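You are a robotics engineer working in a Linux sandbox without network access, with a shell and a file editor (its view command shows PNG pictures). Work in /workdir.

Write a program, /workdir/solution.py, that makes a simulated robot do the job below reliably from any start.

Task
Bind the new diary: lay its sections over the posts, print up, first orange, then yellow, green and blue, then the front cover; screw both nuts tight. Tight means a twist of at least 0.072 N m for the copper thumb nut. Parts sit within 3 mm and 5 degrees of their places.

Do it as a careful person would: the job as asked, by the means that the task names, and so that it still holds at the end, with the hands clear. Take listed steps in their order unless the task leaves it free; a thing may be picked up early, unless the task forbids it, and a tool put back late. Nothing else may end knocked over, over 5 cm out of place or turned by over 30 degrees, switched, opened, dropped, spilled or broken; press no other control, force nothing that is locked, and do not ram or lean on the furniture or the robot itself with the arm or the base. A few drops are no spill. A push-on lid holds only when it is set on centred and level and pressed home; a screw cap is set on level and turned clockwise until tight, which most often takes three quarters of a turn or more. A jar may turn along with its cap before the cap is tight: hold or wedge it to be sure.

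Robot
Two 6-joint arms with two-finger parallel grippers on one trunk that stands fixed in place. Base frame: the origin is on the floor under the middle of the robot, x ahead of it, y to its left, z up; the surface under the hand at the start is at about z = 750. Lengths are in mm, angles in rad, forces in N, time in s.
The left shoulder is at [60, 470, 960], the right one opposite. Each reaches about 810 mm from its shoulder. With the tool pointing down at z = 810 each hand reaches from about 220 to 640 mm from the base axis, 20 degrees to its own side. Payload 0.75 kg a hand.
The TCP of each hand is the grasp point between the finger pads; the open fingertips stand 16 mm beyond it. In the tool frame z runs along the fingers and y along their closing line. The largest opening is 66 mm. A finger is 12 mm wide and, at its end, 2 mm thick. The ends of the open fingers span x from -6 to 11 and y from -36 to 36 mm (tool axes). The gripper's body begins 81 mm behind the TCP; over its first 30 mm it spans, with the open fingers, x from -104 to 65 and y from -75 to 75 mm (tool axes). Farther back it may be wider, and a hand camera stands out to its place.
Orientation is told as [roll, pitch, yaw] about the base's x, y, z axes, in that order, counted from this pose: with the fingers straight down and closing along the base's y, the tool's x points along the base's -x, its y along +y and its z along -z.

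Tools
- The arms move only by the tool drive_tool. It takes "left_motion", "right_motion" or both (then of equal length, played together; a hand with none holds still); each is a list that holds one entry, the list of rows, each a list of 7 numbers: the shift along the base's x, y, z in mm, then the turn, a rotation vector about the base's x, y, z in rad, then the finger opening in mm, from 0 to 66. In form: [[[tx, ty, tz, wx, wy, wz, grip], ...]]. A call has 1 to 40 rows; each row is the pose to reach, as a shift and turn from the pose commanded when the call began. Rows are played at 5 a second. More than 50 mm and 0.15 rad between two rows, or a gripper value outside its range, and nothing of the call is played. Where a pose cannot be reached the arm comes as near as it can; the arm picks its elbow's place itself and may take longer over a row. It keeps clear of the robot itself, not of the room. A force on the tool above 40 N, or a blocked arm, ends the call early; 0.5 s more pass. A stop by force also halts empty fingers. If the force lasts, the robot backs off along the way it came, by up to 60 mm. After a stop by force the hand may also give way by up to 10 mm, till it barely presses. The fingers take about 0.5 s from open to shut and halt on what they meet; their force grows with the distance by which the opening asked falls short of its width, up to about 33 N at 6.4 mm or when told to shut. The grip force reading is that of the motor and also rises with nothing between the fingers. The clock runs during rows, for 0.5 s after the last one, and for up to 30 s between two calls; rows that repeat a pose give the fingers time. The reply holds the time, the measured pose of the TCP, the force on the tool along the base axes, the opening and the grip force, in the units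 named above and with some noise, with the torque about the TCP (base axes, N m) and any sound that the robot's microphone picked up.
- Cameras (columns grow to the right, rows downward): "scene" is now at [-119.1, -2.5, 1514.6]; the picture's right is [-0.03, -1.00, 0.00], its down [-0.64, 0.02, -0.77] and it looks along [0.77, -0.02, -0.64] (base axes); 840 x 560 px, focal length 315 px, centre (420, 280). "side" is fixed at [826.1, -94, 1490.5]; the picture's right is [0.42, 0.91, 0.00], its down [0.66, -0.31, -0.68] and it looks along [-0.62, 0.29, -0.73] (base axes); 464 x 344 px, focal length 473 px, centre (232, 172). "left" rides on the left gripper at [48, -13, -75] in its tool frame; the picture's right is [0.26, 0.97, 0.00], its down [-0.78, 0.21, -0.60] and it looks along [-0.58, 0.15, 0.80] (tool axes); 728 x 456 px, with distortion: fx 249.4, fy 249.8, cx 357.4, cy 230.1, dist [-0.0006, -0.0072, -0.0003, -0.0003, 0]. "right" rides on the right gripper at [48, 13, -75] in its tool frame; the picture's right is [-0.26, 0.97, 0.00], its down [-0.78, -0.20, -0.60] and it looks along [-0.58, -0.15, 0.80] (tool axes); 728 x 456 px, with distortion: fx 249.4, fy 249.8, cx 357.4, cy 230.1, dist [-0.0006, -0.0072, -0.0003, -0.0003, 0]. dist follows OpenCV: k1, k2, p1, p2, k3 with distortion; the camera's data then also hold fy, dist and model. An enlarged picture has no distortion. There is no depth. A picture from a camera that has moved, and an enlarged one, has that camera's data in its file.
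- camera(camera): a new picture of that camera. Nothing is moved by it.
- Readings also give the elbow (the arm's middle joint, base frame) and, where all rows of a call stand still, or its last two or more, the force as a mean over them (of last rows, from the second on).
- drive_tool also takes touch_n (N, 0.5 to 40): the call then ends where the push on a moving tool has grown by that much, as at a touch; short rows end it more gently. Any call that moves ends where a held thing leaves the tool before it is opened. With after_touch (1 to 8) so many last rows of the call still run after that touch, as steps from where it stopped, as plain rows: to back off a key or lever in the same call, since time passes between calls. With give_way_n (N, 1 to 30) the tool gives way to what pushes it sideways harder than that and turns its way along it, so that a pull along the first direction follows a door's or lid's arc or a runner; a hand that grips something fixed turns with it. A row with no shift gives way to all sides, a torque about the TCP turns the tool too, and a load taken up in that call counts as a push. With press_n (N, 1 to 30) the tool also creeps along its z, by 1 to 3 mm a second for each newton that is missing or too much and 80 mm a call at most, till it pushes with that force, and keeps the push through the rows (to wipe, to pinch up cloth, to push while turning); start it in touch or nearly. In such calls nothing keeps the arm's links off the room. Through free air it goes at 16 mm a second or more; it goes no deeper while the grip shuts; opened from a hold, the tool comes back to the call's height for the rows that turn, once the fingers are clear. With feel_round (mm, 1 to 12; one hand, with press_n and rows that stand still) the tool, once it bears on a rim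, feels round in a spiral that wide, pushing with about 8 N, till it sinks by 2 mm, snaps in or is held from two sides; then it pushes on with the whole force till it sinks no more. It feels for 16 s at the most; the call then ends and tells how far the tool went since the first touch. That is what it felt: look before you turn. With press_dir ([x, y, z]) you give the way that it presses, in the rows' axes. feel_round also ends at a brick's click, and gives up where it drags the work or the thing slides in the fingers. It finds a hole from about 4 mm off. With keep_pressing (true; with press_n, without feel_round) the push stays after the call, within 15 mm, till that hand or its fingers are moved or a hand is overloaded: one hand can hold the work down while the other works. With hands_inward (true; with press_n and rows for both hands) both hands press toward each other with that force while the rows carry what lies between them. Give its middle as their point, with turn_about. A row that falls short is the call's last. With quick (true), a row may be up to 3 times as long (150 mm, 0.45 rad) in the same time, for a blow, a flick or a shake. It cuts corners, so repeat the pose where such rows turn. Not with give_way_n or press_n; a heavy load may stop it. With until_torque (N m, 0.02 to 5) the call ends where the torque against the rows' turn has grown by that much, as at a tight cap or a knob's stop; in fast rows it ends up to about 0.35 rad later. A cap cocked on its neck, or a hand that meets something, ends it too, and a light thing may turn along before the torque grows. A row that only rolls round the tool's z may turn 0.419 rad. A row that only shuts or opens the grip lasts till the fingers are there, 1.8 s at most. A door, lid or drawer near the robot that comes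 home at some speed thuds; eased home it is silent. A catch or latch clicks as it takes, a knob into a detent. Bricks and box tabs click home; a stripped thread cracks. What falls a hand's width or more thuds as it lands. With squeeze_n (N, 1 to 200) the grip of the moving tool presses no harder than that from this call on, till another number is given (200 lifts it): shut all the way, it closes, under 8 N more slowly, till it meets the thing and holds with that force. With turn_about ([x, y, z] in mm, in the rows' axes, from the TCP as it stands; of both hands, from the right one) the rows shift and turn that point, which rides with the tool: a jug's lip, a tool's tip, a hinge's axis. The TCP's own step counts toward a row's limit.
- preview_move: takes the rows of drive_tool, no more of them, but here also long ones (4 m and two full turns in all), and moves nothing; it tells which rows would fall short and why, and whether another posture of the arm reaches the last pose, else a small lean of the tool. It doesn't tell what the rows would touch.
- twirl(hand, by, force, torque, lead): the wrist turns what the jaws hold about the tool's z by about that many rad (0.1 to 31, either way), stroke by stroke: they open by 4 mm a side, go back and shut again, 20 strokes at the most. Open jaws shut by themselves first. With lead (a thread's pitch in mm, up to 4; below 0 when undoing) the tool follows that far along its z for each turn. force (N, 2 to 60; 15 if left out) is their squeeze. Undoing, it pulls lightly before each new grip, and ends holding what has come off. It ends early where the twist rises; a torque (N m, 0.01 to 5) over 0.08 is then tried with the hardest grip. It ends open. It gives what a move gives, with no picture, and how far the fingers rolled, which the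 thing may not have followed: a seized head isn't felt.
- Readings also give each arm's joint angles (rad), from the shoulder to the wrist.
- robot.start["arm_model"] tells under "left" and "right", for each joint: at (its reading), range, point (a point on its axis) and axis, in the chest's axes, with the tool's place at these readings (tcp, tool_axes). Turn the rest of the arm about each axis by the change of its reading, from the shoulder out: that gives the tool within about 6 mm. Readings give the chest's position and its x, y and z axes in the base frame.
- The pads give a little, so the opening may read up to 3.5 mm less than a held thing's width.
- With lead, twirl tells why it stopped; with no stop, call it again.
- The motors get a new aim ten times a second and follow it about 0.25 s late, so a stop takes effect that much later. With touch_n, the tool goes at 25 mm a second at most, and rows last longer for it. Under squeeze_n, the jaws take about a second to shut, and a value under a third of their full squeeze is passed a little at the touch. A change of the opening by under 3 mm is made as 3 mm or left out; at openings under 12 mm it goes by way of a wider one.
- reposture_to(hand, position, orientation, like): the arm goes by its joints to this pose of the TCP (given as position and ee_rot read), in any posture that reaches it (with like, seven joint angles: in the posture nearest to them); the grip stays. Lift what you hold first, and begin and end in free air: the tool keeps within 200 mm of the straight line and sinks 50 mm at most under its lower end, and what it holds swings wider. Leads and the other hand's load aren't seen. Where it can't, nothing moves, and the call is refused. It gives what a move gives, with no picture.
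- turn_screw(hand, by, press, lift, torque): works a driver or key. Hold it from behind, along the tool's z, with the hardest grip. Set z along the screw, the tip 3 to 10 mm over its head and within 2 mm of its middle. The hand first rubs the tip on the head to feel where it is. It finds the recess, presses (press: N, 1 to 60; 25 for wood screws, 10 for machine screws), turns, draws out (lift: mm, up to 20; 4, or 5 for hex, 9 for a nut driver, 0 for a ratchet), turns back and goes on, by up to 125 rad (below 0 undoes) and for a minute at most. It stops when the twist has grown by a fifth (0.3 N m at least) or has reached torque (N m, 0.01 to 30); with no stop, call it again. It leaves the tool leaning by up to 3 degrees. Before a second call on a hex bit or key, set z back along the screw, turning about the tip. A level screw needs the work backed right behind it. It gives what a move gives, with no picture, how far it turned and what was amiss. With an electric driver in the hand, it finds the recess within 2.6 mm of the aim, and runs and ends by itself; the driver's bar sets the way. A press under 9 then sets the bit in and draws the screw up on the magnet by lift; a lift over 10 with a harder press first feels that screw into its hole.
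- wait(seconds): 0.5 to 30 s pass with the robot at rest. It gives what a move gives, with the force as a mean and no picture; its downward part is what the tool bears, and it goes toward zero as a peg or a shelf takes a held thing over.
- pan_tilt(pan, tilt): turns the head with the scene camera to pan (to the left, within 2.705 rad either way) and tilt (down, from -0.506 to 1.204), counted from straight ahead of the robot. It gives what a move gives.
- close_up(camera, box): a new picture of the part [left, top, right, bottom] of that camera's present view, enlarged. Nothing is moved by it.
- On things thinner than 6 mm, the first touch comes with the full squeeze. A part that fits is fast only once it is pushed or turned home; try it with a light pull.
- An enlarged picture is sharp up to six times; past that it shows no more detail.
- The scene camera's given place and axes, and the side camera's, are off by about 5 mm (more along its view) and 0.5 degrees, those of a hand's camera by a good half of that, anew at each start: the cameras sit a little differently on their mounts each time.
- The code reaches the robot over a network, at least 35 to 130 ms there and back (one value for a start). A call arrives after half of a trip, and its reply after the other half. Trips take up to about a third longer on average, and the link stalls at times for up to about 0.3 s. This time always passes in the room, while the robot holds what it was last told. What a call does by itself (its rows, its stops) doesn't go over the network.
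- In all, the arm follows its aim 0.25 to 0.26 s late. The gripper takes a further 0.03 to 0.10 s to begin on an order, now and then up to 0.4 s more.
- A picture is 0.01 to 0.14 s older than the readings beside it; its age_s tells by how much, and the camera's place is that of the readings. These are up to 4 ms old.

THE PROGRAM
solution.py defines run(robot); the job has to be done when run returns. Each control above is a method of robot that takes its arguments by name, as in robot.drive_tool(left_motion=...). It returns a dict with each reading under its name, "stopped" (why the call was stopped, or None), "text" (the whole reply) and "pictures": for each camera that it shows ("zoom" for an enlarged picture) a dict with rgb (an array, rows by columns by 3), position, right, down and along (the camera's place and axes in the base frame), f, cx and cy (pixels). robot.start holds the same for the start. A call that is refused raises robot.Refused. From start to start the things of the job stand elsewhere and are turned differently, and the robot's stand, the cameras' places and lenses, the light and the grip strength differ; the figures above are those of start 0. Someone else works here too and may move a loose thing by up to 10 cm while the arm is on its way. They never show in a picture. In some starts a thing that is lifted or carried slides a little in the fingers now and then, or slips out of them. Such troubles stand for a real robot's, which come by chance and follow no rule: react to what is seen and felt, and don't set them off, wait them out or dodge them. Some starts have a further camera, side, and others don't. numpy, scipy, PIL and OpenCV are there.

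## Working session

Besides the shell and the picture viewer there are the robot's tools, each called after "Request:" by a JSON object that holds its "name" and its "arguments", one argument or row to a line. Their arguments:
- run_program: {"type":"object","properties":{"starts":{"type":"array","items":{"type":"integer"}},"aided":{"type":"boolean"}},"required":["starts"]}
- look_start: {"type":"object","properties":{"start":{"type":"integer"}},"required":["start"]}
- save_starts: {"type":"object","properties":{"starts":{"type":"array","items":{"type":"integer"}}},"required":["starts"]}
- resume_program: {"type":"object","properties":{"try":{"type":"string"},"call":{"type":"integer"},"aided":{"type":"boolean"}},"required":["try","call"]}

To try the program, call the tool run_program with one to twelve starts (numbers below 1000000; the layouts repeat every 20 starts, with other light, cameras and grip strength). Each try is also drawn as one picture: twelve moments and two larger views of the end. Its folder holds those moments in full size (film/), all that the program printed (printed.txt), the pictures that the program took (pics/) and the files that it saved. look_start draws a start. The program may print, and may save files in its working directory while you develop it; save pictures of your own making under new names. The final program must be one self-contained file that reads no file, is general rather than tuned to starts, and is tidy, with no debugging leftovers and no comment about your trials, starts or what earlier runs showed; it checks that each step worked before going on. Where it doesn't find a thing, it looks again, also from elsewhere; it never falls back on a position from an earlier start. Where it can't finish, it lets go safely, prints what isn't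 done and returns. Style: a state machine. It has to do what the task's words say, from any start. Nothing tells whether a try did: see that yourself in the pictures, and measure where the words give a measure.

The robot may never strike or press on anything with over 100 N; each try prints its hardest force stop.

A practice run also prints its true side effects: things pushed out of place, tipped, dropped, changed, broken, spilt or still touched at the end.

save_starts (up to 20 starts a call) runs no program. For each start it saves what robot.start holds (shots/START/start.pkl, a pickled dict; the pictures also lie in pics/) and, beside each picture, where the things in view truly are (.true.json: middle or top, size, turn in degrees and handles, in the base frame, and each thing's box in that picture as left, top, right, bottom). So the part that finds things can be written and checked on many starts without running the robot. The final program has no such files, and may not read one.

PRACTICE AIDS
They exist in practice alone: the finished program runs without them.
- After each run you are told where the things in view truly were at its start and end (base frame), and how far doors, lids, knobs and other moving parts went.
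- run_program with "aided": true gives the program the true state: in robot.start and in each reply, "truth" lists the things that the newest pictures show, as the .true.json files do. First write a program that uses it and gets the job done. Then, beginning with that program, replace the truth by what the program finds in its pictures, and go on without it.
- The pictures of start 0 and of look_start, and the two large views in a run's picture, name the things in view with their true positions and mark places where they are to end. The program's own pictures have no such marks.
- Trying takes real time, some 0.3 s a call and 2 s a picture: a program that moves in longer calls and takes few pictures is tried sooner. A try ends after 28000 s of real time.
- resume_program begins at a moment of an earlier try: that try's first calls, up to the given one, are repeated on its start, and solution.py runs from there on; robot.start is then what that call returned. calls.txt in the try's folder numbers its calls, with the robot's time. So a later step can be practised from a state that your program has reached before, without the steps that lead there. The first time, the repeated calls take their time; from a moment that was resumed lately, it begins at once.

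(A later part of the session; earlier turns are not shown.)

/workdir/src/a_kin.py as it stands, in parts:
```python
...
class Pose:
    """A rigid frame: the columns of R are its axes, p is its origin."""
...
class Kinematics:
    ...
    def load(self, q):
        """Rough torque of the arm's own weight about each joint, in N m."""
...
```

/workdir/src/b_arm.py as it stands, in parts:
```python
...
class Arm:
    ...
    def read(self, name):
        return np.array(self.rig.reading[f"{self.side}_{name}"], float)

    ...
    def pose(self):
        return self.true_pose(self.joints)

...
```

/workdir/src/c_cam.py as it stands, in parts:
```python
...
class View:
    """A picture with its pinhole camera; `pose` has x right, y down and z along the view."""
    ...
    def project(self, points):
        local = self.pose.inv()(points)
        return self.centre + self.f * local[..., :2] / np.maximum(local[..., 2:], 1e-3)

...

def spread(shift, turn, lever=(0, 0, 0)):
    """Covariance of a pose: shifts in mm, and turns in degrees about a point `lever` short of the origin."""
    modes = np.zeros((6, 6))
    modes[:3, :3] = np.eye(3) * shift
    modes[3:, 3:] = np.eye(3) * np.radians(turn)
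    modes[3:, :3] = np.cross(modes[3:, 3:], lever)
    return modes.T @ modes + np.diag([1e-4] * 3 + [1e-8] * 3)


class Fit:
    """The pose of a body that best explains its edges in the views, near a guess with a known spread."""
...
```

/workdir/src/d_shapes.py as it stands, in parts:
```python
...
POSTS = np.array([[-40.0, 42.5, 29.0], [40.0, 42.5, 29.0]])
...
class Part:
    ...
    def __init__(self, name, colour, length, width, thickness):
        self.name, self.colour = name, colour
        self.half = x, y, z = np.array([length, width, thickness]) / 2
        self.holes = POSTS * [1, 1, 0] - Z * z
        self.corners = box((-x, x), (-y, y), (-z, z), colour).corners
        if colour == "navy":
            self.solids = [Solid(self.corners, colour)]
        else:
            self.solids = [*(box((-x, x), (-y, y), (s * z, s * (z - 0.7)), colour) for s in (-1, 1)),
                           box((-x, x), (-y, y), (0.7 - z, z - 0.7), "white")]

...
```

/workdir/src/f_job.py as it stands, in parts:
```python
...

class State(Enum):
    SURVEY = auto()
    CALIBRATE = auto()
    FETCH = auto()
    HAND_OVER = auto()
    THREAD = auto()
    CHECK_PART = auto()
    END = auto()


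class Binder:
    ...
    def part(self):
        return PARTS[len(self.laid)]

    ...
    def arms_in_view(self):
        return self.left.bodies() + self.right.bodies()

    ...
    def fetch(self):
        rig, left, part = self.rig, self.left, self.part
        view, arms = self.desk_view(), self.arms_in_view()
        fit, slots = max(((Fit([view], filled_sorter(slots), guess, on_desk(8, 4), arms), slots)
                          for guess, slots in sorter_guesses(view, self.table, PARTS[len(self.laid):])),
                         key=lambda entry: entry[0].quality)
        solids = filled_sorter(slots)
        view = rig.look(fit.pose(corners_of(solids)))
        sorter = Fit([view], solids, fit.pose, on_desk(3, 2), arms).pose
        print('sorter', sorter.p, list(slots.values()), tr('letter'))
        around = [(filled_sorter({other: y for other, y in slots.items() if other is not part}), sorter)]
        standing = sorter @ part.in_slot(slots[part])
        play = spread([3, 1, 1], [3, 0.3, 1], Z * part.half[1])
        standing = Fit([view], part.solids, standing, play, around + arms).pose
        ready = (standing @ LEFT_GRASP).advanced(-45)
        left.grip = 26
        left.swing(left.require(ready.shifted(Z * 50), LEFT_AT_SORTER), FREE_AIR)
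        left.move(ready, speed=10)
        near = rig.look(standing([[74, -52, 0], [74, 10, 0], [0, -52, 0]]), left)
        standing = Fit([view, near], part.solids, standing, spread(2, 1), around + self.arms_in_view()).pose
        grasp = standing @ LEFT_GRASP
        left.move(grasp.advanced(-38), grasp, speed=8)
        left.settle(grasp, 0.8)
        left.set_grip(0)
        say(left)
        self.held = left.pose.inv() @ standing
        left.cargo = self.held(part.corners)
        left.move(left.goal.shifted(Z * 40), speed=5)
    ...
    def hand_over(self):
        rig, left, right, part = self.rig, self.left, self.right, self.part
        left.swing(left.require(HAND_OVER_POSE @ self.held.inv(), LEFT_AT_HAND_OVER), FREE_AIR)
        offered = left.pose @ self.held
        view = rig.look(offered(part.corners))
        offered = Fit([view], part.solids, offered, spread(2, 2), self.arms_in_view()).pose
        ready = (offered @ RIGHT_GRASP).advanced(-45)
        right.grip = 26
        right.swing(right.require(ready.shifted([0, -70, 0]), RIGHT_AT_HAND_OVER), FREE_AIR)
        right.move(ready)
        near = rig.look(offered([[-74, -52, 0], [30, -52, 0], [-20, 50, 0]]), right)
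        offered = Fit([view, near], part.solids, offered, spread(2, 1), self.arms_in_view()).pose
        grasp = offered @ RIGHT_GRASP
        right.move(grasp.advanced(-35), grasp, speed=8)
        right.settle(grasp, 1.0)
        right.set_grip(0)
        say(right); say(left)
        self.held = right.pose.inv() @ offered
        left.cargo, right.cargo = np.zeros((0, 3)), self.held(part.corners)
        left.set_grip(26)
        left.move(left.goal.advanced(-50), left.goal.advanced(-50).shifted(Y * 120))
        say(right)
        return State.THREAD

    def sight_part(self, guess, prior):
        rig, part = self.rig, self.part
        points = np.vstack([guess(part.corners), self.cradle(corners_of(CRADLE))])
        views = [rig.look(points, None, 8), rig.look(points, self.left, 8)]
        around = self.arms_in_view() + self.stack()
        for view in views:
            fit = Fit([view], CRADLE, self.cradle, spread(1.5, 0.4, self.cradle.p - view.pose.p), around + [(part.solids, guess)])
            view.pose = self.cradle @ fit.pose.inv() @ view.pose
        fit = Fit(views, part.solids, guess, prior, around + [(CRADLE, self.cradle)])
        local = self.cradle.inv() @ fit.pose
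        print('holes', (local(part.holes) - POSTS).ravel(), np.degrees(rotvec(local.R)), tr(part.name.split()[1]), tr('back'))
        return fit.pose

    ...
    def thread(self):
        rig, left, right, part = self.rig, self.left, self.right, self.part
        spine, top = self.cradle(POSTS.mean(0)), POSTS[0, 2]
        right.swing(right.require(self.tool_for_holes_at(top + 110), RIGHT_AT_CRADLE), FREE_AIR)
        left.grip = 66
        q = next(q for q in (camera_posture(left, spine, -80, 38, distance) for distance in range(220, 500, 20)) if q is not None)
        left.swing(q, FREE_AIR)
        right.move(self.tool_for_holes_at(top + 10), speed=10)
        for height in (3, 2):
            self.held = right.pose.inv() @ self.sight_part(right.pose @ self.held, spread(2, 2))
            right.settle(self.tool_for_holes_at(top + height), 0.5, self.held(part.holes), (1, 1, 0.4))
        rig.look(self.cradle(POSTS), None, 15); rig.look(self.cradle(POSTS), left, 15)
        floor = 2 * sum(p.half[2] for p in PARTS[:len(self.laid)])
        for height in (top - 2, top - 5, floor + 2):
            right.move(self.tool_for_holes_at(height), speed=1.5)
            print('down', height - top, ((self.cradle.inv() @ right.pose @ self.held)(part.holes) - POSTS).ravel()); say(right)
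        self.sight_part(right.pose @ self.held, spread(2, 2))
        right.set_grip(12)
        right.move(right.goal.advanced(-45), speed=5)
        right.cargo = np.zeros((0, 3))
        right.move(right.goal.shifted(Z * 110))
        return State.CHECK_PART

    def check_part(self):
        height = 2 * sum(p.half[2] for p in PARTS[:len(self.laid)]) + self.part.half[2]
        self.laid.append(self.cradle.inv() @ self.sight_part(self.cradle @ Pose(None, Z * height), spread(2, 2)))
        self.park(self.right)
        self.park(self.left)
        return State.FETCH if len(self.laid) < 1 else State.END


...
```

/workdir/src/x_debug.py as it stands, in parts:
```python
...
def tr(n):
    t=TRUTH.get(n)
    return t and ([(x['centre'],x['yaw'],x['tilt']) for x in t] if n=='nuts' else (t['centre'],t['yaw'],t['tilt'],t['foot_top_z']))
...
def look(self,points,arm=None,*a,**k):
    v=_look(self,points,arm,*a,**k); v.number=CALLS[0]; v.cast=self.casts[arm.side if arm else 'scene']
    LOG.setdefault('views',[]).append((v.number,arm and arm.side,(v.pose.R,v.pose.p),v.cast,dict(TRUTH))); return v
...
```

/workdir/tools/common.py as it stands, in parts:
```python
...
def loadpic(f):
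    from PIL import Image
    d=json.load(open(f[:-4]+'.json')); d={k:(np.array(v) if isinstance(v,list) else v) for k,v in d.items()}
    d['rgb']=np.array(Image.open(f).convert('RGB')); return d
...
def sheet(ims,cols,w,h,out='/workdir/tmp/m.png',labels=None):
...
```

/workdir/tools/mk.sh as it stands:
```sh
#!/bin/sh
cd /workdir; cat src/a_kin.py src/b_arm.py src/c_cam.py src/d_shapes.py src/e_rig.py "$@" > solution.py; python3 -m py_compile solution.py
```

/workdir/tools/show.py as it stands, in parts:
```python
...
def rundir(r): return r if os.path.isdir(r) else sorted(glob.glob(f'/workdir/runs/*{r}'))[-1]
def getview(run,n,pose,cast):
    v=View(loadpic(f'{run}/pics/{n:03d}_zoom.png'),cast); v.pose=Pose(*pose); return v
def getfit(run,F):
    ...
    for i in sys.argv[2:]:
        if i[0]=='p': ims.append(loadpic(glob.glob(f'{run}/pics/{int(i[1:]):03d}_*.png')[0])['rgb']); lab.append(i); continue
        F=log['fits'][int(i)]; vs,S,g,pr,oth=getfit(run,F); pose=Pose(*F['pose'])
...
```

```bash
cd /workdir && python3 - <<'E'
s=open('tools/show.py').read()
s=s.replace('''def getview(run,n,pose,cast):
    v=View(loadpic(f'{run}/pics/{n:03d}_zoom.png'),cast)''','''import functools
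@functools.lru_cache(4)
def getlog(run): return pickle.load(open(run+'/log.pkl','rb'))
def picfile(run,n):
    ns=[v[0] for v in getlog(run)['views']]; fs=sorted(glob.glob(run+'/pics/*_zoom.png'),key=lambda f:int(os.path.basename(f).split('_')[0]))
    return fs[len(fs)-len(ns)+ns.index(n)]
def getview(run,n,pose=None,cast=None):
    if pose is None: pose,cast=[(v[2],v[3]) for v in getlog(run)['views'] if v[0]==n][0]
    v=View(loadpic(picfile(run,n)),cast)''').replace("glob.glob(f'{run}/pics/{int(i[1:]):03d}_*.png')[0]","picfile(run,int(i[1:]))")
open('tools/show.py','w').write(s)
E
COLS=3 W=520 H=400 python3 tools/show.py 011_start0 30 31 32 34
```

```text
(no output)
```

View /workdir/tmp/m.png

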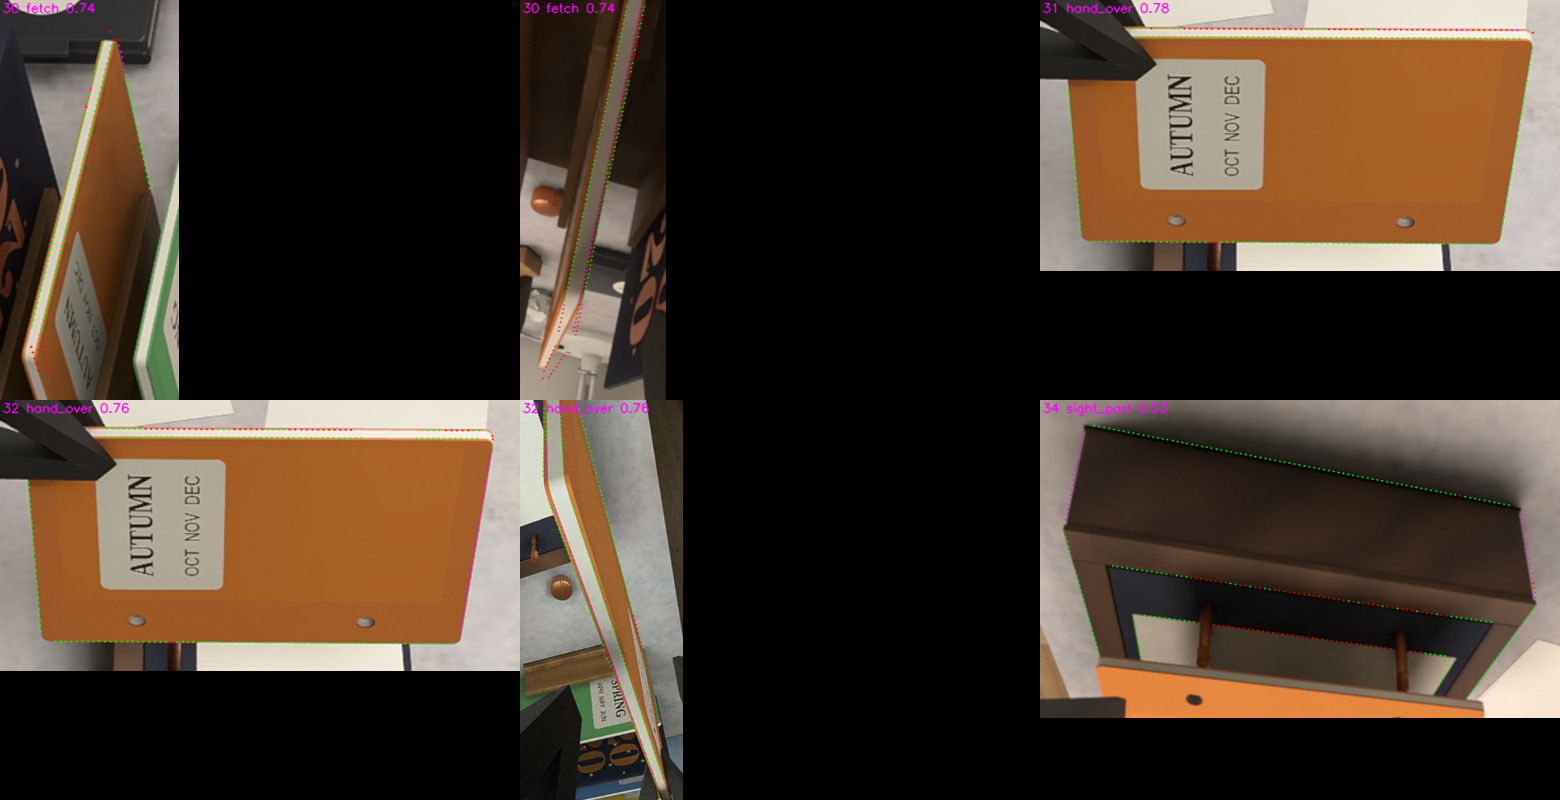

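```bash
cd /workdir && cat > tmp/v8.py <<'E'
import sys; sys.path.insert(0,'tools')
from show import *
run=rundir('011_start0'); log=getlog(run); ims=[]
def circ(im,v,pose,c,r,k,col):
    a=np.linspace(0,2*np.pi,16)[:,None]; u=v.project(pose(c+r*(np.cos(a)*X+np.sin(a)*Y)))
    for p in u: cv2.circle(im,tuple(np.round(((p+.5)*k-.5)*16).astype(int)),14,col,-1,cv2.LINE_AA,4)
    return u.mean(0)
def crop(v,pose,items,k=5,w=38):
    im=cv2.resize(v.rgb,None,fx=k,fy=k,interpolation=cv2.INTER_CUBIC)
    m=np.mean([circ(im,v,pose,np.array(c),r,k,(0,255,0)) for c,r in items],0)
    a=np.maximum((m-w)*k,0).astype(int); b=((m+w)*k).astype(int); c=im[a[1]:b[1],a[0]:b[0]]
    if c.size: ims.append(c)
for i,vi in ((31,0),(38,0),(38,1),(44,1)):
    F=log['fits'][i]; v=getview(run,*F['views'][vi])
    for x in(-40,40): crop(v,Pose(*F['pose']),[((x,42.5,2.5),3.25)],w=22)
for i in (2,14,19,17):
    F=log['fits'][i]; v=getview(run,*F['views'][0])
    for x in(-40,40): crop(v,Pose(*F['pose']),[((x,42.5,0),2.5),((x,42.5,29),1.5)],w=30)
sheet(ims,4,300,300)
E
python3 tmp/v8.py
```

```text
(no output)
```

View /workdir/tmp/m.png

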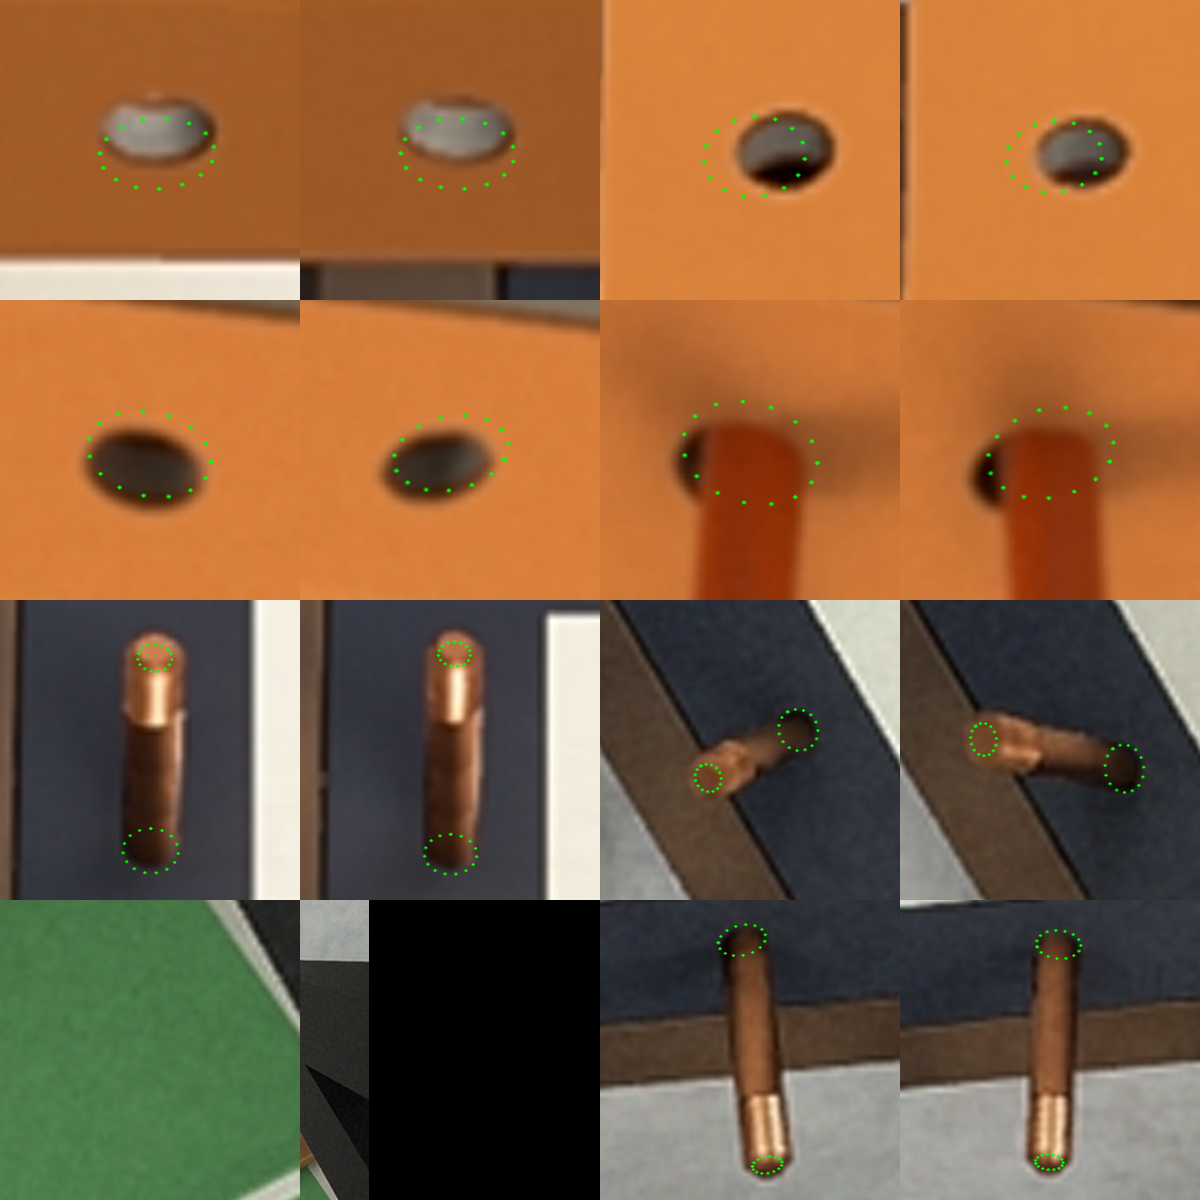

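```bash
cd /workdir && python3 - <<'E'
s=open('src/d_shapes.py').read()
s=s.replace("self.holes = POSTS * [1, 1, 0] - Z * z","self.holes = np.array([[post[0], y - 12, -z] for post in POSTS])")
open('src/d_shapes.py','w').write(s)
s=open('src/c_cam.py').read()
s=s.replace('''def spread(shift, turn, lever=(0, 0, 0)):''','''def spread(shift, turn, lever=(0, 0, 0), axes=np.eye(3)):''').replace("modes[:3, :3] = np.eye(3) * shift","modes[:3, :3] = (axes * shift).T").replace("modes[3:, 3:] = np.eye(3) * np.radians(turn)","modes[3:, 3:] = (axes * np.radians(turn)).T")
open('src/c_cam.py','w').write(s)
s=open('src/f_job.py').read()
s=s.replace("standing = Fit([view, near], part.solids, standing, spread(2, 1), around + self.arms_in_view()).pose","standing = Fit([near], part.solids, standing, sideways(standing), around + self.arms_in_view()).pose")
s=s.replace("offered = Fit([view, near], part.solids, offered, spread(2, 1), self.arms_in_view()).pose","offered = Fit([near], part.solids, offered, sideways(offered), self.arms_in_view()).pose")
s=s.replace("offered = Fit([view], part.solids, offered, spread(2, 2), self.arms_in_view()).pose","offered = Fit([view], part.solids, offered, in_fingers(offered), self.arms_in_view()).pose")
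s=s.replace('''class State(Enum):''','''def sideways(pose):
    return spread([0.3, 0.3, 1.5], [0.4, 0.4, 0.1], axes=pose.R)


def in_fingers(pose):
    return spread([3, 3, 0.6], [0.7, 0.7, 3], axes=pose.R)


class State(Enum):''')
s=s.replace("len(self.laid) < 1","len(self.laid) < 5").replace("        rig.look(self.cradle(POSTS), None, 15); rig.look(self.cradle(POSTS), left, 15)\n","")
s=s.replace("self.cradle @ Pose(None, Z * height), spread(2, 2)","self.cradle @ Pose(None, Z * height + Y * (POSTS[0, 1] - self.part.holes[0, 1])), spread(2, 2)")
s=s.replace("tr(part.name.split()[1]), tr('back')","tr(part.name.split()[1])").replace("list(slots.values())","np.array(list(slots.values()))")
open('src/f_job.py','w').write(s)
E
tools/mk.sh src/f_job.py src/x_debug.py
```

```text
(no output)
```

Request:
{"name": "run_program", "arguments": {
  "starts": [2,5,11],
  "aided": true
}}

```text
start 2: the program ran to its end; ended at 605 s after 323 calls; force stops 0; side effects: none; picture: runs/012_start2/film.png
truly, at the start (base frame, mm): orange diary section middle [391.0, 43.0, 810.0], turned -88.0 degrees; yellow diary section middle [388.0, 157.0, 810.0], turned -88.0 degrees; green diary section middle [392.0, 5.0, 810.0], turned -88.0 degrees; blue diary section middle [389.0, 119.0, 810.0], turned -88.0 degrees; front cover middle [390.0, 81.0, 812.0], turned 92.0 degrees; copper thumb nut middle [371.0, -92.0, 755.0], turned 29.0 degrees; copper thumb nut middle [328.0, -67.0, 755.0], turned -160.0 degrees; back cover middle [405.0, -197.0, 816.0], turned -90.0 degrees; binding cradle middle [405.0, -196.0, 776.0], turned -90.0 degrees; letter sorter middle [390.0, 81.0, 770.0], turned -88.0 degrees; red travel brush middle [377.0, 348.0, 811.0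], turned -90.0 degrees; blue travel brush middle [433.0, 348.0, 811.0], turned -90.0 degrees; brush holder middle [405.0, 348.0, 753.0], turned -90.0 degrees; january card middle [574.0, -255.0, 750.0], turned -98.0 degrees; swatch card middle [582.0, -125.0, 750.0], turned -79.0 degrees; ink pad lid middle [584.0, 100.0, 765.0], turned to -0.0 degrees (shut 0.0, open 175.0)
truly, at the end (base frame, mm): orange diary section middle [405.0, -195.0, 805.0], turned -90.0 degrees; yellow diary section middle [405.0, -194.0, 810.0], turned -89.0 degrees; green diary section middle [406.0, -195.0, 815.0], turned -90.0 degrees; blue diary section middle [405.0, -195.0, 820.0], turned -90.0 degrees; front cover middle [404.0, -198.0, 825.0], turned -90.0 degrees; copper thumb nut middle [371.0, -92.0, 755.0], turned 29.0 degrees; copper thumb nut middle [328.0, -67.0, 755.0], turned -160.0 degrees; red travel brush middle [377.0, 348.0, 811.0], turned -90.0 degrees; blue travel brush middle [433.0, 348.0, 811.0], turned -90.0 degrees; mixing dish middle [385.0, 453.0, 748.0], turned -90.0 degrees; brush holder middle [405.0, 348.0, 753.0], turned -90.0 degrees; back cover middle [405.0, -197.0, 816.0], turned -90.0 degrees; steel water pot middle [520.0, 413.0, 757.0], turned -90.0 degrees; water pot lid middle [520.0, 338.0, 745.0], turned -90.0 degrees; binding cradle middle [405.0, -196.0, 776.0], turned -90.0 degrees; pencil middle [555.0, -470.0, 754.0], turned -87.0 degrees
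truly, parts that move: ink pad lid turns from 0 (shut) to 175 (open) degrees: -0 at the start, -0 to -0 on the way, -0 at the end; paint tin lid turns from 0 (shut) to 115 (open) degrees: -0 at the start, -0 to -0 on the way, -0 at the end

start 5: the program ran to its end; ended at 580 s after 313 calls; force stops 0; side effects: none; picture: runs/012_start5/film.png
truly, at the start (base frame, mm): orange diary section middle [455.0, 172.0, 810.0], turned -90.0 degrees; yellow diary section middle [455.0, 286.0, 810.0], turned -90.0 degrees; green diary section middle [455.0, 134.0, 810.0], turned -90.0 degrees; blue diary section middle [455.0, 248.0, 810.0], turned -90.0 degrees; front cover middle [455.0, 210.0, 812.0], turned 90.0 degrees; copper thumb nut middle [348.0, 286.0, 755.0], turned 15.0 degrees; copper thumb nut middle [570.0, 218.0, 755.0], turned 26.0 degrees; back cover middle [455.0, -47.0, 816.0], turned -90.0 degrees; binding cradle middle [455.0, -46.0, 776.0], turned -90.0 degrees; red travel brush middle [427.0, 498.0, 811.0], turned -90.0 degrees; letter sorter middle [455.0, 210.0, 770.0], turned -90.0 degrees; blue travel brush middle [483.0, 498.0, 811.0], turned -90.0 degrees; brush holder middle [455.0, 498.0, 753.0], turned -90.0 degrees; swatch card middle [632.0, 25.0, 750.0], turned -79.0 degrees; january card middle [624.0, -105.0, 750.0], turned -98.0 degrees; water pot lid middle [570.0, 488.0, 745.0], turned -90.0 degrees
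truly, at the end (base frame, mm): orange diary section middle [456.0, -44.0, 805.0], turned -90.0 degrees; yellow diary section middle [456.0, -44.0, 810.0], turned -90.0 degrees; green diary section middle [456.0, -44.0, 815.0], turned -90.0 degrees; blue diary section middle [456.0, -44.0, 820.0], turned -90.0 degrees; front cover middle [455.0, -47.0, 825.0], turned -90.0 degrees; copper thumb nut middle [348.0, 286.0, 755.0], turned 15.0 degrees; copper thumb nut middle [570.0, 218.0, 755.0], turned 26.0 degrees; red travel brush middle [427.0, 498.0, 811.0], turned -90.0 degrees; blue travel brush middle [483.0, 498.0, 811.0], turned -90.0 degrees; brush holder middle [455.0, 498.0, 753.0], turned -90.0 degrees; mixing dish middle [435.0, 603.0, 748.0], turned -90.0 degrees; letter sorter middle [455.0, 210.0, 770.0], turned -90.0 degrees; water pot lid middle [570.0, 488.0, 745.0], turned -90.0 degrees; steel water pot middle [570.0, 563.0, 757.0], turned -90.0 degrees
truly, parts that move: ink pad lid turns from 0 (shut) to 175 (open) degrees: -0 at the start, -0 to -0 on the way, -0 at the end; paint tin lid turns from 0 (shut) to 115 (open) degrees: -0 at the start, -0 to -0 on the way, -0 at the end

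start 11: the program crashed; ended at 533 s after 291 calls; force stops 1, the hardest at 40 N; side effects: bind yellow is still touched; bind green is still touched; picture: runs/012_start11/film.png
truly, at the start (base frame, mm): orange diary section middle [312.0, 67.0, 810.0], turned -92.0 degrees; yellow diary section middle [316.0, 181.0, 810.0], turned -92.0 degrees; green diary section middle [311.0, 29.0, 810.0], turned -92.0 degrees; blue diary section middle [315.0, 143.0, 810.0], turned -92.0 degrees; front cover middle [314.0, 105.0, 812.0], turned 88.0 degrees; copper thumb nut middle [321.0, -34.0, 755.0], turned -41.0 degrees; copper thumb nut middle [250.0, -42.0, 755.0], turned 155.0 degrees; back cover middle [305.0, -147.0, 816.0], turned -90.0 degrees; binding cradle middle [305.0, -146.0, 776.0], turned -90.0 degrees; letter sorter middle [314.0, 105.0, 770.0], turned -92.0 degrees; swatch card middle [482.0, -75.0, 750.0], turned -79.0 degrees; january card middle [474.0, -205.0, 750.0], turned -98.0 degrees; rubber stamp middle [510.0, 40.0, 781.0], turned -59.0 degrees; ink pad lid middle [484.0, 150.0, 765.0], turned to -0.0 degrees (shut 0.0, open 175.0); ink pad middle [485.0, 150.0, 756.0], turned -90.0 degrees; red travel brush middle [277.0, 398.0, 811.0], turned -90.0 degrees
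truly, at the end (base frame, mm): orange diary section middle [304.0, -144.0, 806.0], turned -91.0 degrees; yellow diary section middle [315.0, -167.0, 827.0], turned -108.0 degrees; green diary section middle [175.0, -239.0, 835.0], turned -64.0 degrees; blue diary section middle [304.0, -12.0, 833.0], turned -92.0 degrees; front cover middle [313.0, 105.0, 812.0], turned -110.0 degrees; copper thumb nut middle [321.0, -34.0, 755.0], turned -41.0 degrees; copper thumb nut middle [250.0, -42.0, 755.0], turned 155.0 degrees; back cover middle [305.0, -146.0, 816.0], turned -90.0 degrees; binding cradle middle [305.0, -146.0, 776.0], turned -90.0 degrees; january card middle [474.0, -205.0, 750.0], turned -98.0 degrees; letter sorter middle [313.0, 105.0, 770.0], turned -92.0 degrees; swatch card middle [482.0, -75.0, 750.0], turned -79.0 degrees; pencil middle [455.0, -420.0, 754.0], turned -87.0 degrees; ink pad lid middle [484.0, 150.0, 765.0], turned to -0.0 degrees (shut 0.0, open 175.0); ink pad middle [485.0, 150.0, 756.0], turned -90.0 degrees; paint tin lid middle [629.0, -60.0, 766.0], turned to -0.0 degrees (shut 0.0, open 115.0)
truly, parts that move: ink pad lid turns from 0 (shut) to 175 (open) degrees: -0 at the start, -0 to -0 on the way, -0 at the end; paint tin lid turns from 0 (shut) to 115 (open) degrees: -0 at the start, -0 to -0 on the way, -0 at the end
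                                                                                                                                                                                                                                                                                                                                                                                                                                                                                                                                                                                                                                                                                                                                                                                                                                                                                                                                                                                                                                                                         
Traceback (most recent call last):
  File "solution.py", line 1125, in run
    try: _run(robot)
         ~~~~^^^^^^^
  File "solution.py", line 1118, in _run
    if 'SNAP' not in globals(): return Binder(robot).run()
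                                       ~~~~~~~~~~~~~~~~~^^
  File "solution.py", line 867, in run
    state = getattr(self, state.name.lower())()
  File "solution.py", line 1113, in g
    return f(self)
  File "solution.py", line 1016, in thread
    right.move(self.tool_for_holes_at(height), speed=1.5)
    ~~~~~~~~~~^^^^^^^^^^^^^^^^^^^^^^^^^^^^^^^^^^^^^^^^^^^
  File "solution.py", line 241, in move
    self.trace(poses[1:], **options)
    ~~~~~~~~~~^^^^^^^^^^^^^^^^^^^^^^
  File "solution.py", line 232, in trace
    self.follow(path[1:], grips, **options)
    ~~~~~~~~~~~^^^^^^^^^^^^^^^^^^^^^^^^^^^^
  File "solution.py", line 1076, in follow
    _follow(self,path,*a,**k)
    ~~~~~~~^^^^^^^^^^^^^^^^^^
  File "solution.py", line 213, in follow
    raise Trouble(f"the {self.side} arm was stopped: {reply['stopped']}")
<run_path>.Trouble: the right arm was stopped: stopped in row 5 (right hand): the force on the tool passed its limit at 40 N (the readings are from after the stop); the commanded pose is now the measured one
```

```bash
cd /workdir; grep -v "fit[0-9]* calibrate" runs/012_start11/printed.txt | cut -c1-170 | sed -n '4,135p'
```

```text
== [9] calibrate t=11
[ 0.26  0.79  0.59  1.13  0.84  2.09 11.66  1.66  1.26  1.72  0.69  1.39  0.64  2.18  1.17  0.95  1.09  0.78  1.5   0.65  1.5   1.01  0.45] [ 300.95 -150.09  801.54] ([30
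== [51] fetch t=112
   fit25 fetch [52] q0.72 n251 d [-3.   1.9  0.1] [ 0.1  0.  -2.4]
   fit26 fetch [52] q0.56 n212 d [3.6 4.9 0.1] [ 0.1  0.  -2.4]
   fit27 fetch [52] q0.72 n250 d [31.8 -8.1  0.2] [0.1 0.  9.6]
   fit28 fetch [53] q0.87 n978 d [-0.7  0.   1.6] [0.1 0.1 0. ]
sorter [311.27 101.92 750.28] [-38.  76. -76.  38.   0.] ([314.0, 105.0, 770.0], -92.0, 0, [750.0, 790.0])
   fit29 fetch [53] q0.92 n195 d [0.2 0.  0.1] [ 0.1 -0.   0. ]
   fit30 fetch [56] q0.82 n222 d [ 0.  -0.5 -0.1] [-0.3  0.  -0.1]
   [58] settle left miss 0.72 calls 1
   [59]  left p [247.7  65.7 852.3] err [ 0.1 -0.1  0.1] [-0.2  0.   0. ] F [-0.8  0.6 -0.8] T [0.07 0.05 0.02] gap 4.0 32.3
   [60]  left p [247.9  66.6 890.2] err [ 0.2  0.8 -2. ] [ 0.4 -0.  -0.1] F [ 0.2  1.1 -5.5] T [-0.09  0.03 -0.06] gap 4.0 31.8
== [61] hand_over t=135
   fit31 hand_over [63] q0.98 n331 d [-0.8 -0.6 -1.2] [0.4 0.4 0.3]
   fit32 hand_over [66] q0.66 n201 d [-1.3 -0.1 -0.1] [ 0.  -0.2  0.2]
   [74] settle right miss 1.75 calls 7
   [75]  right p [ 318.3  -50.  1001.2] err [0.4 0.7 0.1] [ 0.2 -0.   0. ] F [-0.1  0.7 -0.5] T [-0.1   0.06  0.01] gap 4.0 32.2
   [75]  left p [ 320.9   32.9 1000.5] err [ 1.2  0.5 -3. ] [ 0.1  0.1 -0.1] F [ 0.  -1.3  2.7] T [ 0.08  0.1  -0.13] gap 4.0 31.9
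   [77]  right p [ 318.3  -50.  1001.2] err [0.5 0.7 0.1] [ 0.2 -0.1 -0. ] F [0.7 0.7 0.2] T [-0.04  0.04 -0.02] gap 4.0 32.0
== [77] thread t=165
   fit33 sight_part [81] q0.54 n168 d [-0.4 -5.6  0.9] [-0.3  0.  -0.2]
   fit34 sight_part [82] q0.57 n182 d [ 0.  -0.   0.5] [-0.1  0.1  0. ]
   fit35 sight_part [81, 82] q0.60 n255 d [ 0.3  0.5 -1. ] [-0.   0.  -0.1]
holes [ 1.65 -0.55  9.11  1.65 -1.23  8.81] [-4.06  0.23 -0.48] ([305.0, -143.0, 847.0], -90.0, 4, [841.0, 853.0])
   [90] settle right miss 3.02 calls 8
   fit36 sight_part [91] q0.50 n164 d [-0.5 -5.6  0.9] [-0.3  0.  -0.2]
   fit37 sight_part [92] q0.62 n192 d [-0.1 -0.1  0.3] [-0.1  0.1  0. ]
   fit38 sight_part [91, 92] q0.61 n268 d [-0.4  1.4  0.9] [0.1 0.1 0. ]
holes [-2.5   2.36  3.38 -2.5   3.01  3.1 ] [-3.93  0.19  0.47] ([302.0, -141.0, 840.0], -89.0, 4, [834.0, 847.0])
   [100] settle right miss 1.08 calls 8
down -2.0 [-1.29 -0.36  0.85 -1.29  0.25  0.69]
   [101]  right p [ 280.5 -192.4  839.6] err [-0.6 -0.3  2.1] [0.5 0.1 0.4] F [-1.6  0.9  5. ] T [-0.13  0.21 -0.06] gap 4.0 31.2
down -5.0 [-0.67  0.16  0.34 -0.67  0.78  0.22]
   [102]  right p [ 281.1 -192.   838.5] err [-0.   0.2  3.9] [0.9 0.1 0.4] F [-0.8 -1.2  6.5] T [0.02 0.21 0.03] gap 4.0 32.2
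down -27.0 [  2.14   0.11 -24.32   2.14  -0.39 -23.91]
   [103]  right p [ 282.7 -191.1  822.5] err [ 1.5 -0.2  2. ] [ 0.5 -0.3 -0.4] F [-0.4 -4.4 -0.7] T [0.19 0.08 0.12] gap 4.0 31.9
   fit39 sight_part [104] q0.40 n137 d [ 0.   0.2 -0.3] [ 0.1 -0.  -0.1]
   fit40 sight_part [105] q0.58 n166 d [-0.  -0.2 -0.5] [-0.1  0.1 -0. ]
   fit41 sight_part [104, 105] q0.76 n397 d [-0.6  0.4  1. ] [0.3 0.  0.2]
holes [  1.36   0.43 -23.06   1.36   0.21 -22.72] [-8.56 -0.23 -0.18] ([306.0, -144.0, 817.0], -90.0, 9, [806.0, 828.0])
   [107] drive_tool: ["right hand out of reach, approached as far as the arm can: row 8 (row 8: the arm would meet the robot's body; short by 5.0 mm and 0.0 rad)"] None
== [108] check_part t=209
   fit42 sight_part [109] q0.48 n157 d [-0.   0.2 -0.2] [ 0.1 -0.  -0.1]
   fit43 sight_part [110] q0.60 n199 d [ 0.  -0.1 -0.5] [ 0.   0.2 -0.1]
   fit44 sight_part [109, 110] q0.66 n444 d [-0.4 -2.   0.1] [ 0.1  0.2 -0.1]
holes [ -0.36  -1.93 -28.66  -0.36  -2.04 -28.93] [ 0.09  0.19 -0.08] ([304.0, -146.0, 805.0], -90.0, 0, [803.0, 808.0])
== [112] fetch t=223
   fit45 fetch [113] q0.76 n213 d [-3.   2.   0.1] [ 0.1  0.  -2.5]
   fit46 fetch [113] q0.53 n166 d [0.4 2.9 0. ] [ 0.1  0.  -2.4]
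   fit47 fetch [113] q0.56 n173 d [-11.2  10.   -0. ] [  0.1   0.  -10.4]
   fit48 fetch [114] q0.87 n803 d [-0.8 -0.   1.6] [0.1 0.2 0. ]
sorter [311.21 101.94 750.21] [ 76. -76.  38.   0.] ([314.0, 105.0, 770.0], -92.0, 0, [750.0, 790.0])
   fit49 fetch [114] q0.96 n210 d [0.1 0.1 0.2] [ 0. -0. -0.]
   fit50 fetch [117] q0.77 n199 d [-0.  -0.4 -0.1] [-0.2 -0.  -0.1]
   [122] settle left miss 0.41 calls 4
   [123]  left p [252.4 180.  852.2] err [ 0.1 -0.2  0.2] [-0.1 -0.   0.1] F [ 0.7 -0.4  0.8] T [ 0.06  0.17 -0.03] gap 4.0 31.9
   [124]  left p [252.5 180.5 892.3] err [0.3 0.2 0.3] [ 0.3 -0.6  0.1] F [ 0.7  0.8 -6.6] T [-0.11  0.08 -0.08] gap 4.0 32.2
== [125] hand_over t=246
   fit51 hand_over [127] q0.95 n324 d [-0.8 -1.3 -1.3] [0.4 0.4 0.2]
   fit52 hand_over [130] q0.75 n210 d [-0.6 -0.  -0.2] [ 0.  -0.1  0.2]
   [138] settle right miss 8.76 calls 7
   [139]  right p [ 327.7  -31.8 1009.7] err [ 3.  11.6  8.1] [ 1.2 -0.8  0.6] F [-7.5 -8.2 -1.4] T [ 0.23 -0.02  0.03] gap 4.0 32.1
   [139]  left p [ 329.1   36.2 1003.1] err [9.3 3.6 0.2] [ 0.1 -0.5  1.2] F [-0.4  3.2 -0.6] T [-0.05  0.02  0.05] gap 4.0 31.7
   [141]  right p [ 330.1  -32.5 1009.5] err [ 5.4 11.   7.9] [ 1.1 -1.1  0.5] F [-4.7 -5.9  0.4] T [-0.01  0.05  0.02] gap 4.0 32.3
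== [141] thread t=277
   fit53 sight_part [145] q0.24 n67 d [ 8.5 -5.1  6.1] [-0.4 -0.7 -0. ]
   fit54 sight_part [146] q0.54 n134 d [-0.2 -0.5 -0.5] [ 0.1  0.1 -0. ]
   fit55 sight_part [145, 146] q0.38 n216 d [-2.3  7.1 -3.2] [ 1.2 -1.1  0.3]
holes [ 6.13 19.18  7.02  6.12 18.74  8.28] [-2.42 -0.9  -0.34] ([315.0, -133.0, 838.0], -91.0, 4, [830.0, 845.0])
   [154] settle right miss 7.67 calls 8
   fit56 sight_part [155] q0.45 n120 d [-0.4 -5.7  0.4] [-0.3  0.  -0.3]
   fit57 sight_part [156] q0.53 n135 d [-0.4 -0.8 -0.7] [ 0.1  0.1 -0. ]
   fit58 sight_part [155, 156] q0.62 n353 d [ 1.5 -0.5  0.2] [ 0.2  1.3 -0.2]
holes [ 7.57 14.6   6.74  7.57 14.04  6.3 ] [-3.22  0.33 -0.39] ([315.0, -137.0, 838.0], -91.0, 4, [831.0, 845.0])
   [164] settle right miss 7.17 calls 8
down -2.0 [3.77 8.98 3.19 3.77 8.85 2.97]
   [165]  right p [ 303.8 -196.4  836.8] err [3.7 8.8 2.8] [ 1.3  0.2 -0.1] F [2.4 4.5 7.1] T [ 0.43  0.36 -0.24] gap 4.6 32.3
down -5.0 [ 6.04 10.66  1.99  6.02 11.13  3.45]
   [166]  right p [ 306.8 -194.5  835.7] err [ 6.6 10.7  4.8] [ 1.7 -1.   0.4] F [-2.5 -2.4 10.5] T [0.51 0.42 0.23] gap 4.8 31.7
down -22.0 [10.19 14.41 -7.73 10.15 14.39 -5.15]
   [167]  right p [ 310.2 -190.8  831. ] err [10.  13.9 10.8] [ 2.8 -1.9  0. ] F [-3.9 -6.2  9.4] T [1.11 0.2  0.3 ] gap 6.7 32.0
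   fit59 sight_part [168] q0.18 n45 d [ 0.4 -5.5  1.4] [-0.3 -0.1 -0.2]
   fit60 sight_part [169] q0.60 n154 d [ 0.3 -1.6  0.6] [0.  0.1 0.1]
   fit61 sight_part [168, 169] q0.48 n303 d [ 2.1 -2.3  1.1] [ 6.7  2.  -0. ]
holes [12.15 12.62 -0.42 12.15 12.45 -0.79] [ 1.81  0.26 -0.13] ([317.0, -137.0, 833.0], -90.0, 4, [827.0, 839.0])
== [172] check_part t=322
   fit62 sight_part [173] q0.37 n144 d [-0.1 -5.1 -0.1] [-0.2  0.  -0.2]
   fit63 sight_part [174] q0.50 n159 d [ 0.1 -1.7  0.1] [ 0.1  0.3 -0.1]
   fit64 sight_part [173, 174] q0.10 n61 d [-1.4 -0.7 -0.3] [-0.4 -2.1 -0.4]
holes [ -0.99  -0.4  -26.03  -1.05  -0.97 -23.04] [-0.38 -2.14 -0.42] ([307.0, -170.0, 810.0], -102.0, 0, [808.0, 813.0])
== [176] fetch t=335
   fit65 fetch [177] q0.66 n154 d [0.4 3.9 0.1] [ 0.1  0.  -2.4]
   fit66 fetch [177] q0.76 n159 d [-3.   2.   0.1] [ 0.1  0.  -2.5]
   fit67 fetch [177] q0.39 n93 d [ 32.7 -11.1   0.2] [-0.   0.  12.9]
   fit68 fetch [178] q0.85 n602 d [-0.6 -0.   1.1] [0.1 0.2 0. ]
sorter [311.48 101.94 749.7 ] [-76.  38.   0.] ([314.0, 105.0, 770.0], -92.0, 0, [750.0, 790.0])
   fit69 fetch [178] q0.83 n177 d [-0.  0.  0.] [ 0.1 -0.  -0. ]
   fit70 fetch [181] q0.86 n232 d [ 0.1 -0.3  0.1] [-0.3  0.  -0.1]
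   [183] settle left miss 0.31 calls 1
   [184]  left p [245.6  28.2 851.3] err [ 0.1  0.  -0.1] [ 0.  -0.1 -0.1] F [ 0.9 -2.8 -0.2] T [ 0.07  0.05 -0.01] gap 4.0 32.3
   [185]  left p [245.8  30.8 887.4] err [ 0.3  2.6 -4.1] [ 0.6 -0.1 -0.1] F [-0.6 -0.4 -4.5] T [-0.12  0.03 -0.12] gap 4.0 31.6
== [186] hand_over t=355
   fit71 hand_over [188] q0.76 n260 d [-0.4 -0.6 -0.2] [0.4 0.  0.4]
   fit72 hand_over [191] q0.71 n163 d [-1.7 -0.  -0. ] [ 0.  -0.1  0.3]
   [199] settle right miss 11.86 calls 7
   [200]  right p [ 326.3  -29.9 1010.9] err [ 2.1 10.2  7.9] [ 0.8 -0.7  0.8] F [-8.9 -8.5 -0.1] T [0.28 0.05 0.13] gap 4.2 31.7
   [200]  left p [327.7  39.2 998.8] err [ 7.9  6.1 -4.2] [0.4 0.1 1.1] F [0.6 2.  0.4] T [-0.06  0.01  0.01] gap 4.0 31.8
   [202]  right p [ 328.8  -30.  1011.3] err [ 4.7 10.1  8.4] [ 1.  -1.1  0.6] F [-2.3 -3.4  1. ] T [-0.06  0.09  0.1 ] gap 4.0 31.9
== [202] thread t=385
   fit73 sight_part [206] q0.36 n86 d [ 0.2  0.  -0.6] [ 0.1  0.  -0.1]
   fit74 sight_part [207] q0.52 n130 d [-0.5 -0.8 -0.7] [ 0.   0.1 -0. ]
   fit75 sight_part [206, 207] q0.43 n247 d [-0.4  5.1 -2.4] [-0.5  0.6 -0.9]
holes [ 9.55 17.37  8.74  9.52 15.28  7.59] [-4.11  0.88 -1.46] ([319.0, -130.0, 837.0], -91.0, 4, [831.0, 843.0])
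   [215] settle right miss 6.90 calls 8
   fit76 sight_part [216] q0.42 n120 d [-0.3 -5.6  0.4] [-0.2  0.  -0.3]
   fit77 sight_part [217] q0.50 n127 d [-0.3 -0.5 -0.7] [ 0.   0.1 -0. ]
   fit78 sight_part [216, 217] q0.70 n446 d [ 3.3  4.4 -2.3] [ 3.  -0.7 -0.3]
holes [ 8.96 15.51  5.96  8.95 14.38  5.44] [ 0.17  0.37 -0.81] ([316.0, -136.0, 836.0], -91.0, 1, [832.0, 839.0])
   [225] settle right miss 7.75 calls 8
down -2.0 [2.75 9.45 2.54 2.75 9.49 2.58]
   [226]  right p [ 301.7 -199.3  838.4] err [2.9 9.3 2.6] [ 1.1 -0.   0. ] F [2.6 5.2 5.2] T [ 0.7   0.16 -0.27] gap 4.6 31.9
down -5.0 [ 2.18  8.49 -0.02  2.18  8.76 -0.12]
   [227]  right p [ 301.4 -200.2  835.4] err [2.6 8.4 2.6] [1.3 0.1 0.2] F [-1.9 -0.5  9.8] T [0.56 0.37 0.08] gap 5.1 32.3
down -17.0 [ 3.27  9.37 -5.37  3.27  9.34 -5.24]
   [228]  right p [ 302.1 -199.3  832.3] err [3.3 9.  7.9] [ 2.1 -0.1 -0. ] F [-4.7 -9.2 19.5] T [0.71 0.58 0.52] gap 5.9 31.9
   fit79 sight_part [229] q0.38 n120 d [-0.5 -5.7  0.8] [-0.3 -0.  -0.3]
   fit80 sight_part [230] q0.52 n133 d [-0.3 -0.4 -0.5] [ 0.   0.1 -0. ]
   fit81 sight_part [229, 230] q0.51 n321 d [ 3.6 -0.6  1.4] [ 6.9 -0.1 -1.2]
holes [ 7.79 10.05  0.96  7.77  8.28  0.97] [ 2.98 -0.04 -1.27] ([312.0, -141.0, 833.0], -92.0, 2, [829.0, 838.0])
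== [233] check_part t=430
   fit82 sight_part [234] q0.38 n150 d [-0.1 -5.2 -0.1] [-0.3  0.  -0.2]
```

```bash
cd /workdir && cat > tools/moves.py <<'E'
import sys; sys.path.insert(0,'tools')
from show import *
M=getlog(rundir(sys.argv[1]))['moves']; a,b=int(sys.argv[2]),int(sys.argv[3])
M=[x for x in M if a<=x[0]<=b]; ref=M[-2][5]
for x in M: print(x[0],x[1][0],x[2],' | '.join('%6.1f %6.1f'%((x[3][j]-ref[j])*1e3,(x[4][j]-ref[j])*1e3) for j in (0,1,3,4,5,6)))
E
python3 tools/moves.py 012_start11 67 74; python3 tools/moves.py 012_start11 83 100;  grep settle runs/012_start[25]/printed.txt | awk '{printf "%s %s/%s  ", $4,$6,$8}'; COLS=3 W=520 H=400 python3 tools/show.py 012_start11 33 42 8
```

```text
67 r 7    5.0   -1.7 |   -7.7   -1.3 |   -3.1   -0.9 |    4.9    4.3 |   -4.7    0.6 |   -4.0    1.3
68 r 2    6.4    2.0 |   -6.9    2.0 |   -2.4    1.6 |    0.9    1.1 |   -2.5   -1.7 |   -5.0    2.9
69 r 2   -5.0    1.9 |  -27.7    2.1 |  -17.1  -10.2 |    0.0   -3.8 |    0.2    5.3 |   -7.3   -0.3
70 r 2   -6.5    0.1 |  -29.4    1.6 |   -3.7   -3.0 |    1.4   -2.8 |   -5.2   -1.4 |   -1.6   -0.1
71 r 2   -0.9    0.4 |  -30.7   -1.3 |   -1.3    4.4 |    3.6   -3.4 |   -4.0   -4.3 |   -1.6    1.0
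72 r 2   -0.9   -0.0 |   -8.3   -0.9 |   -8.9    4.8 |    6.3    0.2 |   -0.5    0.7 |   -7.1   -2.9
73 r 2   -0.9    0.1 |   -7.6   -1.6 |  -12.7    7.1 |    4.7    3.9 |   -2.6   -3.9 |    4.0   -1.8
74 r 1   -0.8    0.1 |  -19.5   -0.8 |   -4.5    5.5 |    8.5    3.9 |   -6.5   -5.6 |   -1.5   -2.6
83 r 2    2.8    4.7 |  -11.7  -10.7 |   -4.6    2.3 |    5.4    1.8 |    4.7   -6.0 |    3.8   11.8
84 r 2   12.8    8.9 |  -10.6   -3.1 |    1.8    1.2 |    9.3   14.2 |    5.9    4.2 |    0.7    8.3
85 r 2    5.3    7.2 |  -31.7   -6.1 |    2.1    0.9 |   10.3    9.2 |   -0.4   -2.2 |    6.1    8.8
86 r 2    8.9    8.8 |  -34.1   -6.7 |    9.3    3.7 |    9.4   17.3 |   -1.9   -1.4 |    0.3    5.4
87 r 2    5.8    7.9 |  -36.1  -15.4 |   -5.1    0.4 |    1.9    7.5 |   -4.1  -10.1 |   11.9   11.1
88 r 2    8.9    8.9 |  -15.2   -9.9 |    7.8    2.7 |    3.4   11.9 |   -0.5   -7.8 |    2.3    6.3
89 r 2    5.8    9.0 |  -14.6   -7.2 |   -4.1   -0.5 |    2.3   -0.7 |    2.3   -6.6 |    9.2    8.0
90 r 1    9.6    9.9 |  -21.7   -7.1 |    0.1   -0.3 |   -1.9    2.2 |   -0.0   -6.0 |    6.5    8.4
93 r 1   -3.0    5.0 |   -7.0    5.7 |    2.2   -1.1 |   -2.3    1.5 |    8.4    6.5 |   -4.3   -1.5
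94 r 2   -7.0   -6.7 |  -21.9    3.9 |    5.3   -0.0 |    1.2   -4.2 |    4.8   -1.8 |    1.3   -0.4
95 r 2    4.2   -4.6 |  -25.1   -0.9 |    0.7   -0.6 |   -3.7   -5.1 |    3.2   -3.6 |   -0.7    0.0
96 r 2    7.9    2.1 |  -11.6    0.1 |    0.7   -0.9 |    0.4   -2.6 |    6.1   -0.7 |   -0.7   -1.8
97 r 2   -1.6    2.1 |  -18.0    0.1 |    5.3    1.9 |    2.5    5.1 |    6.4   -4.4 |    1.6    1.4
98 r 2   -3.3    1.7 |  -18.0   -0.4 |   -4.0    0.6 |    4.6    9.7 |    6.6   -3.5 |   -3.1    1.3
99 r 2   -4.7    1.7 |  -18.0   -0.6 |   -0.3    0.2 |   -3.2    6.4 |    9.5   -2.4 |   -4.1    0.9
100 r 1    1.8    1.8 |  -18.6   -0.9 |   -0.2   -0.6 |    1.4    6.1 |    6.4   -0.3 |   -1.3    1.4
left 0.28/2  right 0.92/3  right 0.38/6  right 0.74/8  left 0.65/2  right 0.93/2  right 0.28/2  right 1.05/8  left 0.46/3  right 0.78/2  right 0.20/6  right 0.36/7  left 0.62/4  right 0.69/3  right 0.42/2  right 0.86/8  left 0.71/1  right 0.80/3  right 0.79/8  right 0.34/7  left 0.72/5  right 0.76/2  right 0.24/2  right 0.50/4  left 0.79/2  right 0.56/6  right 0.41/3  right 0.43/4  left 0.37/3  right 0.25/4  right 0.33/8  right 0.33/2  left 0.72/1  right 0.73/3  right 0.41/6  right 0.45/3  left 0.63/4  right 0.64/6  right 0.39/2  right 1.07/8  
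```

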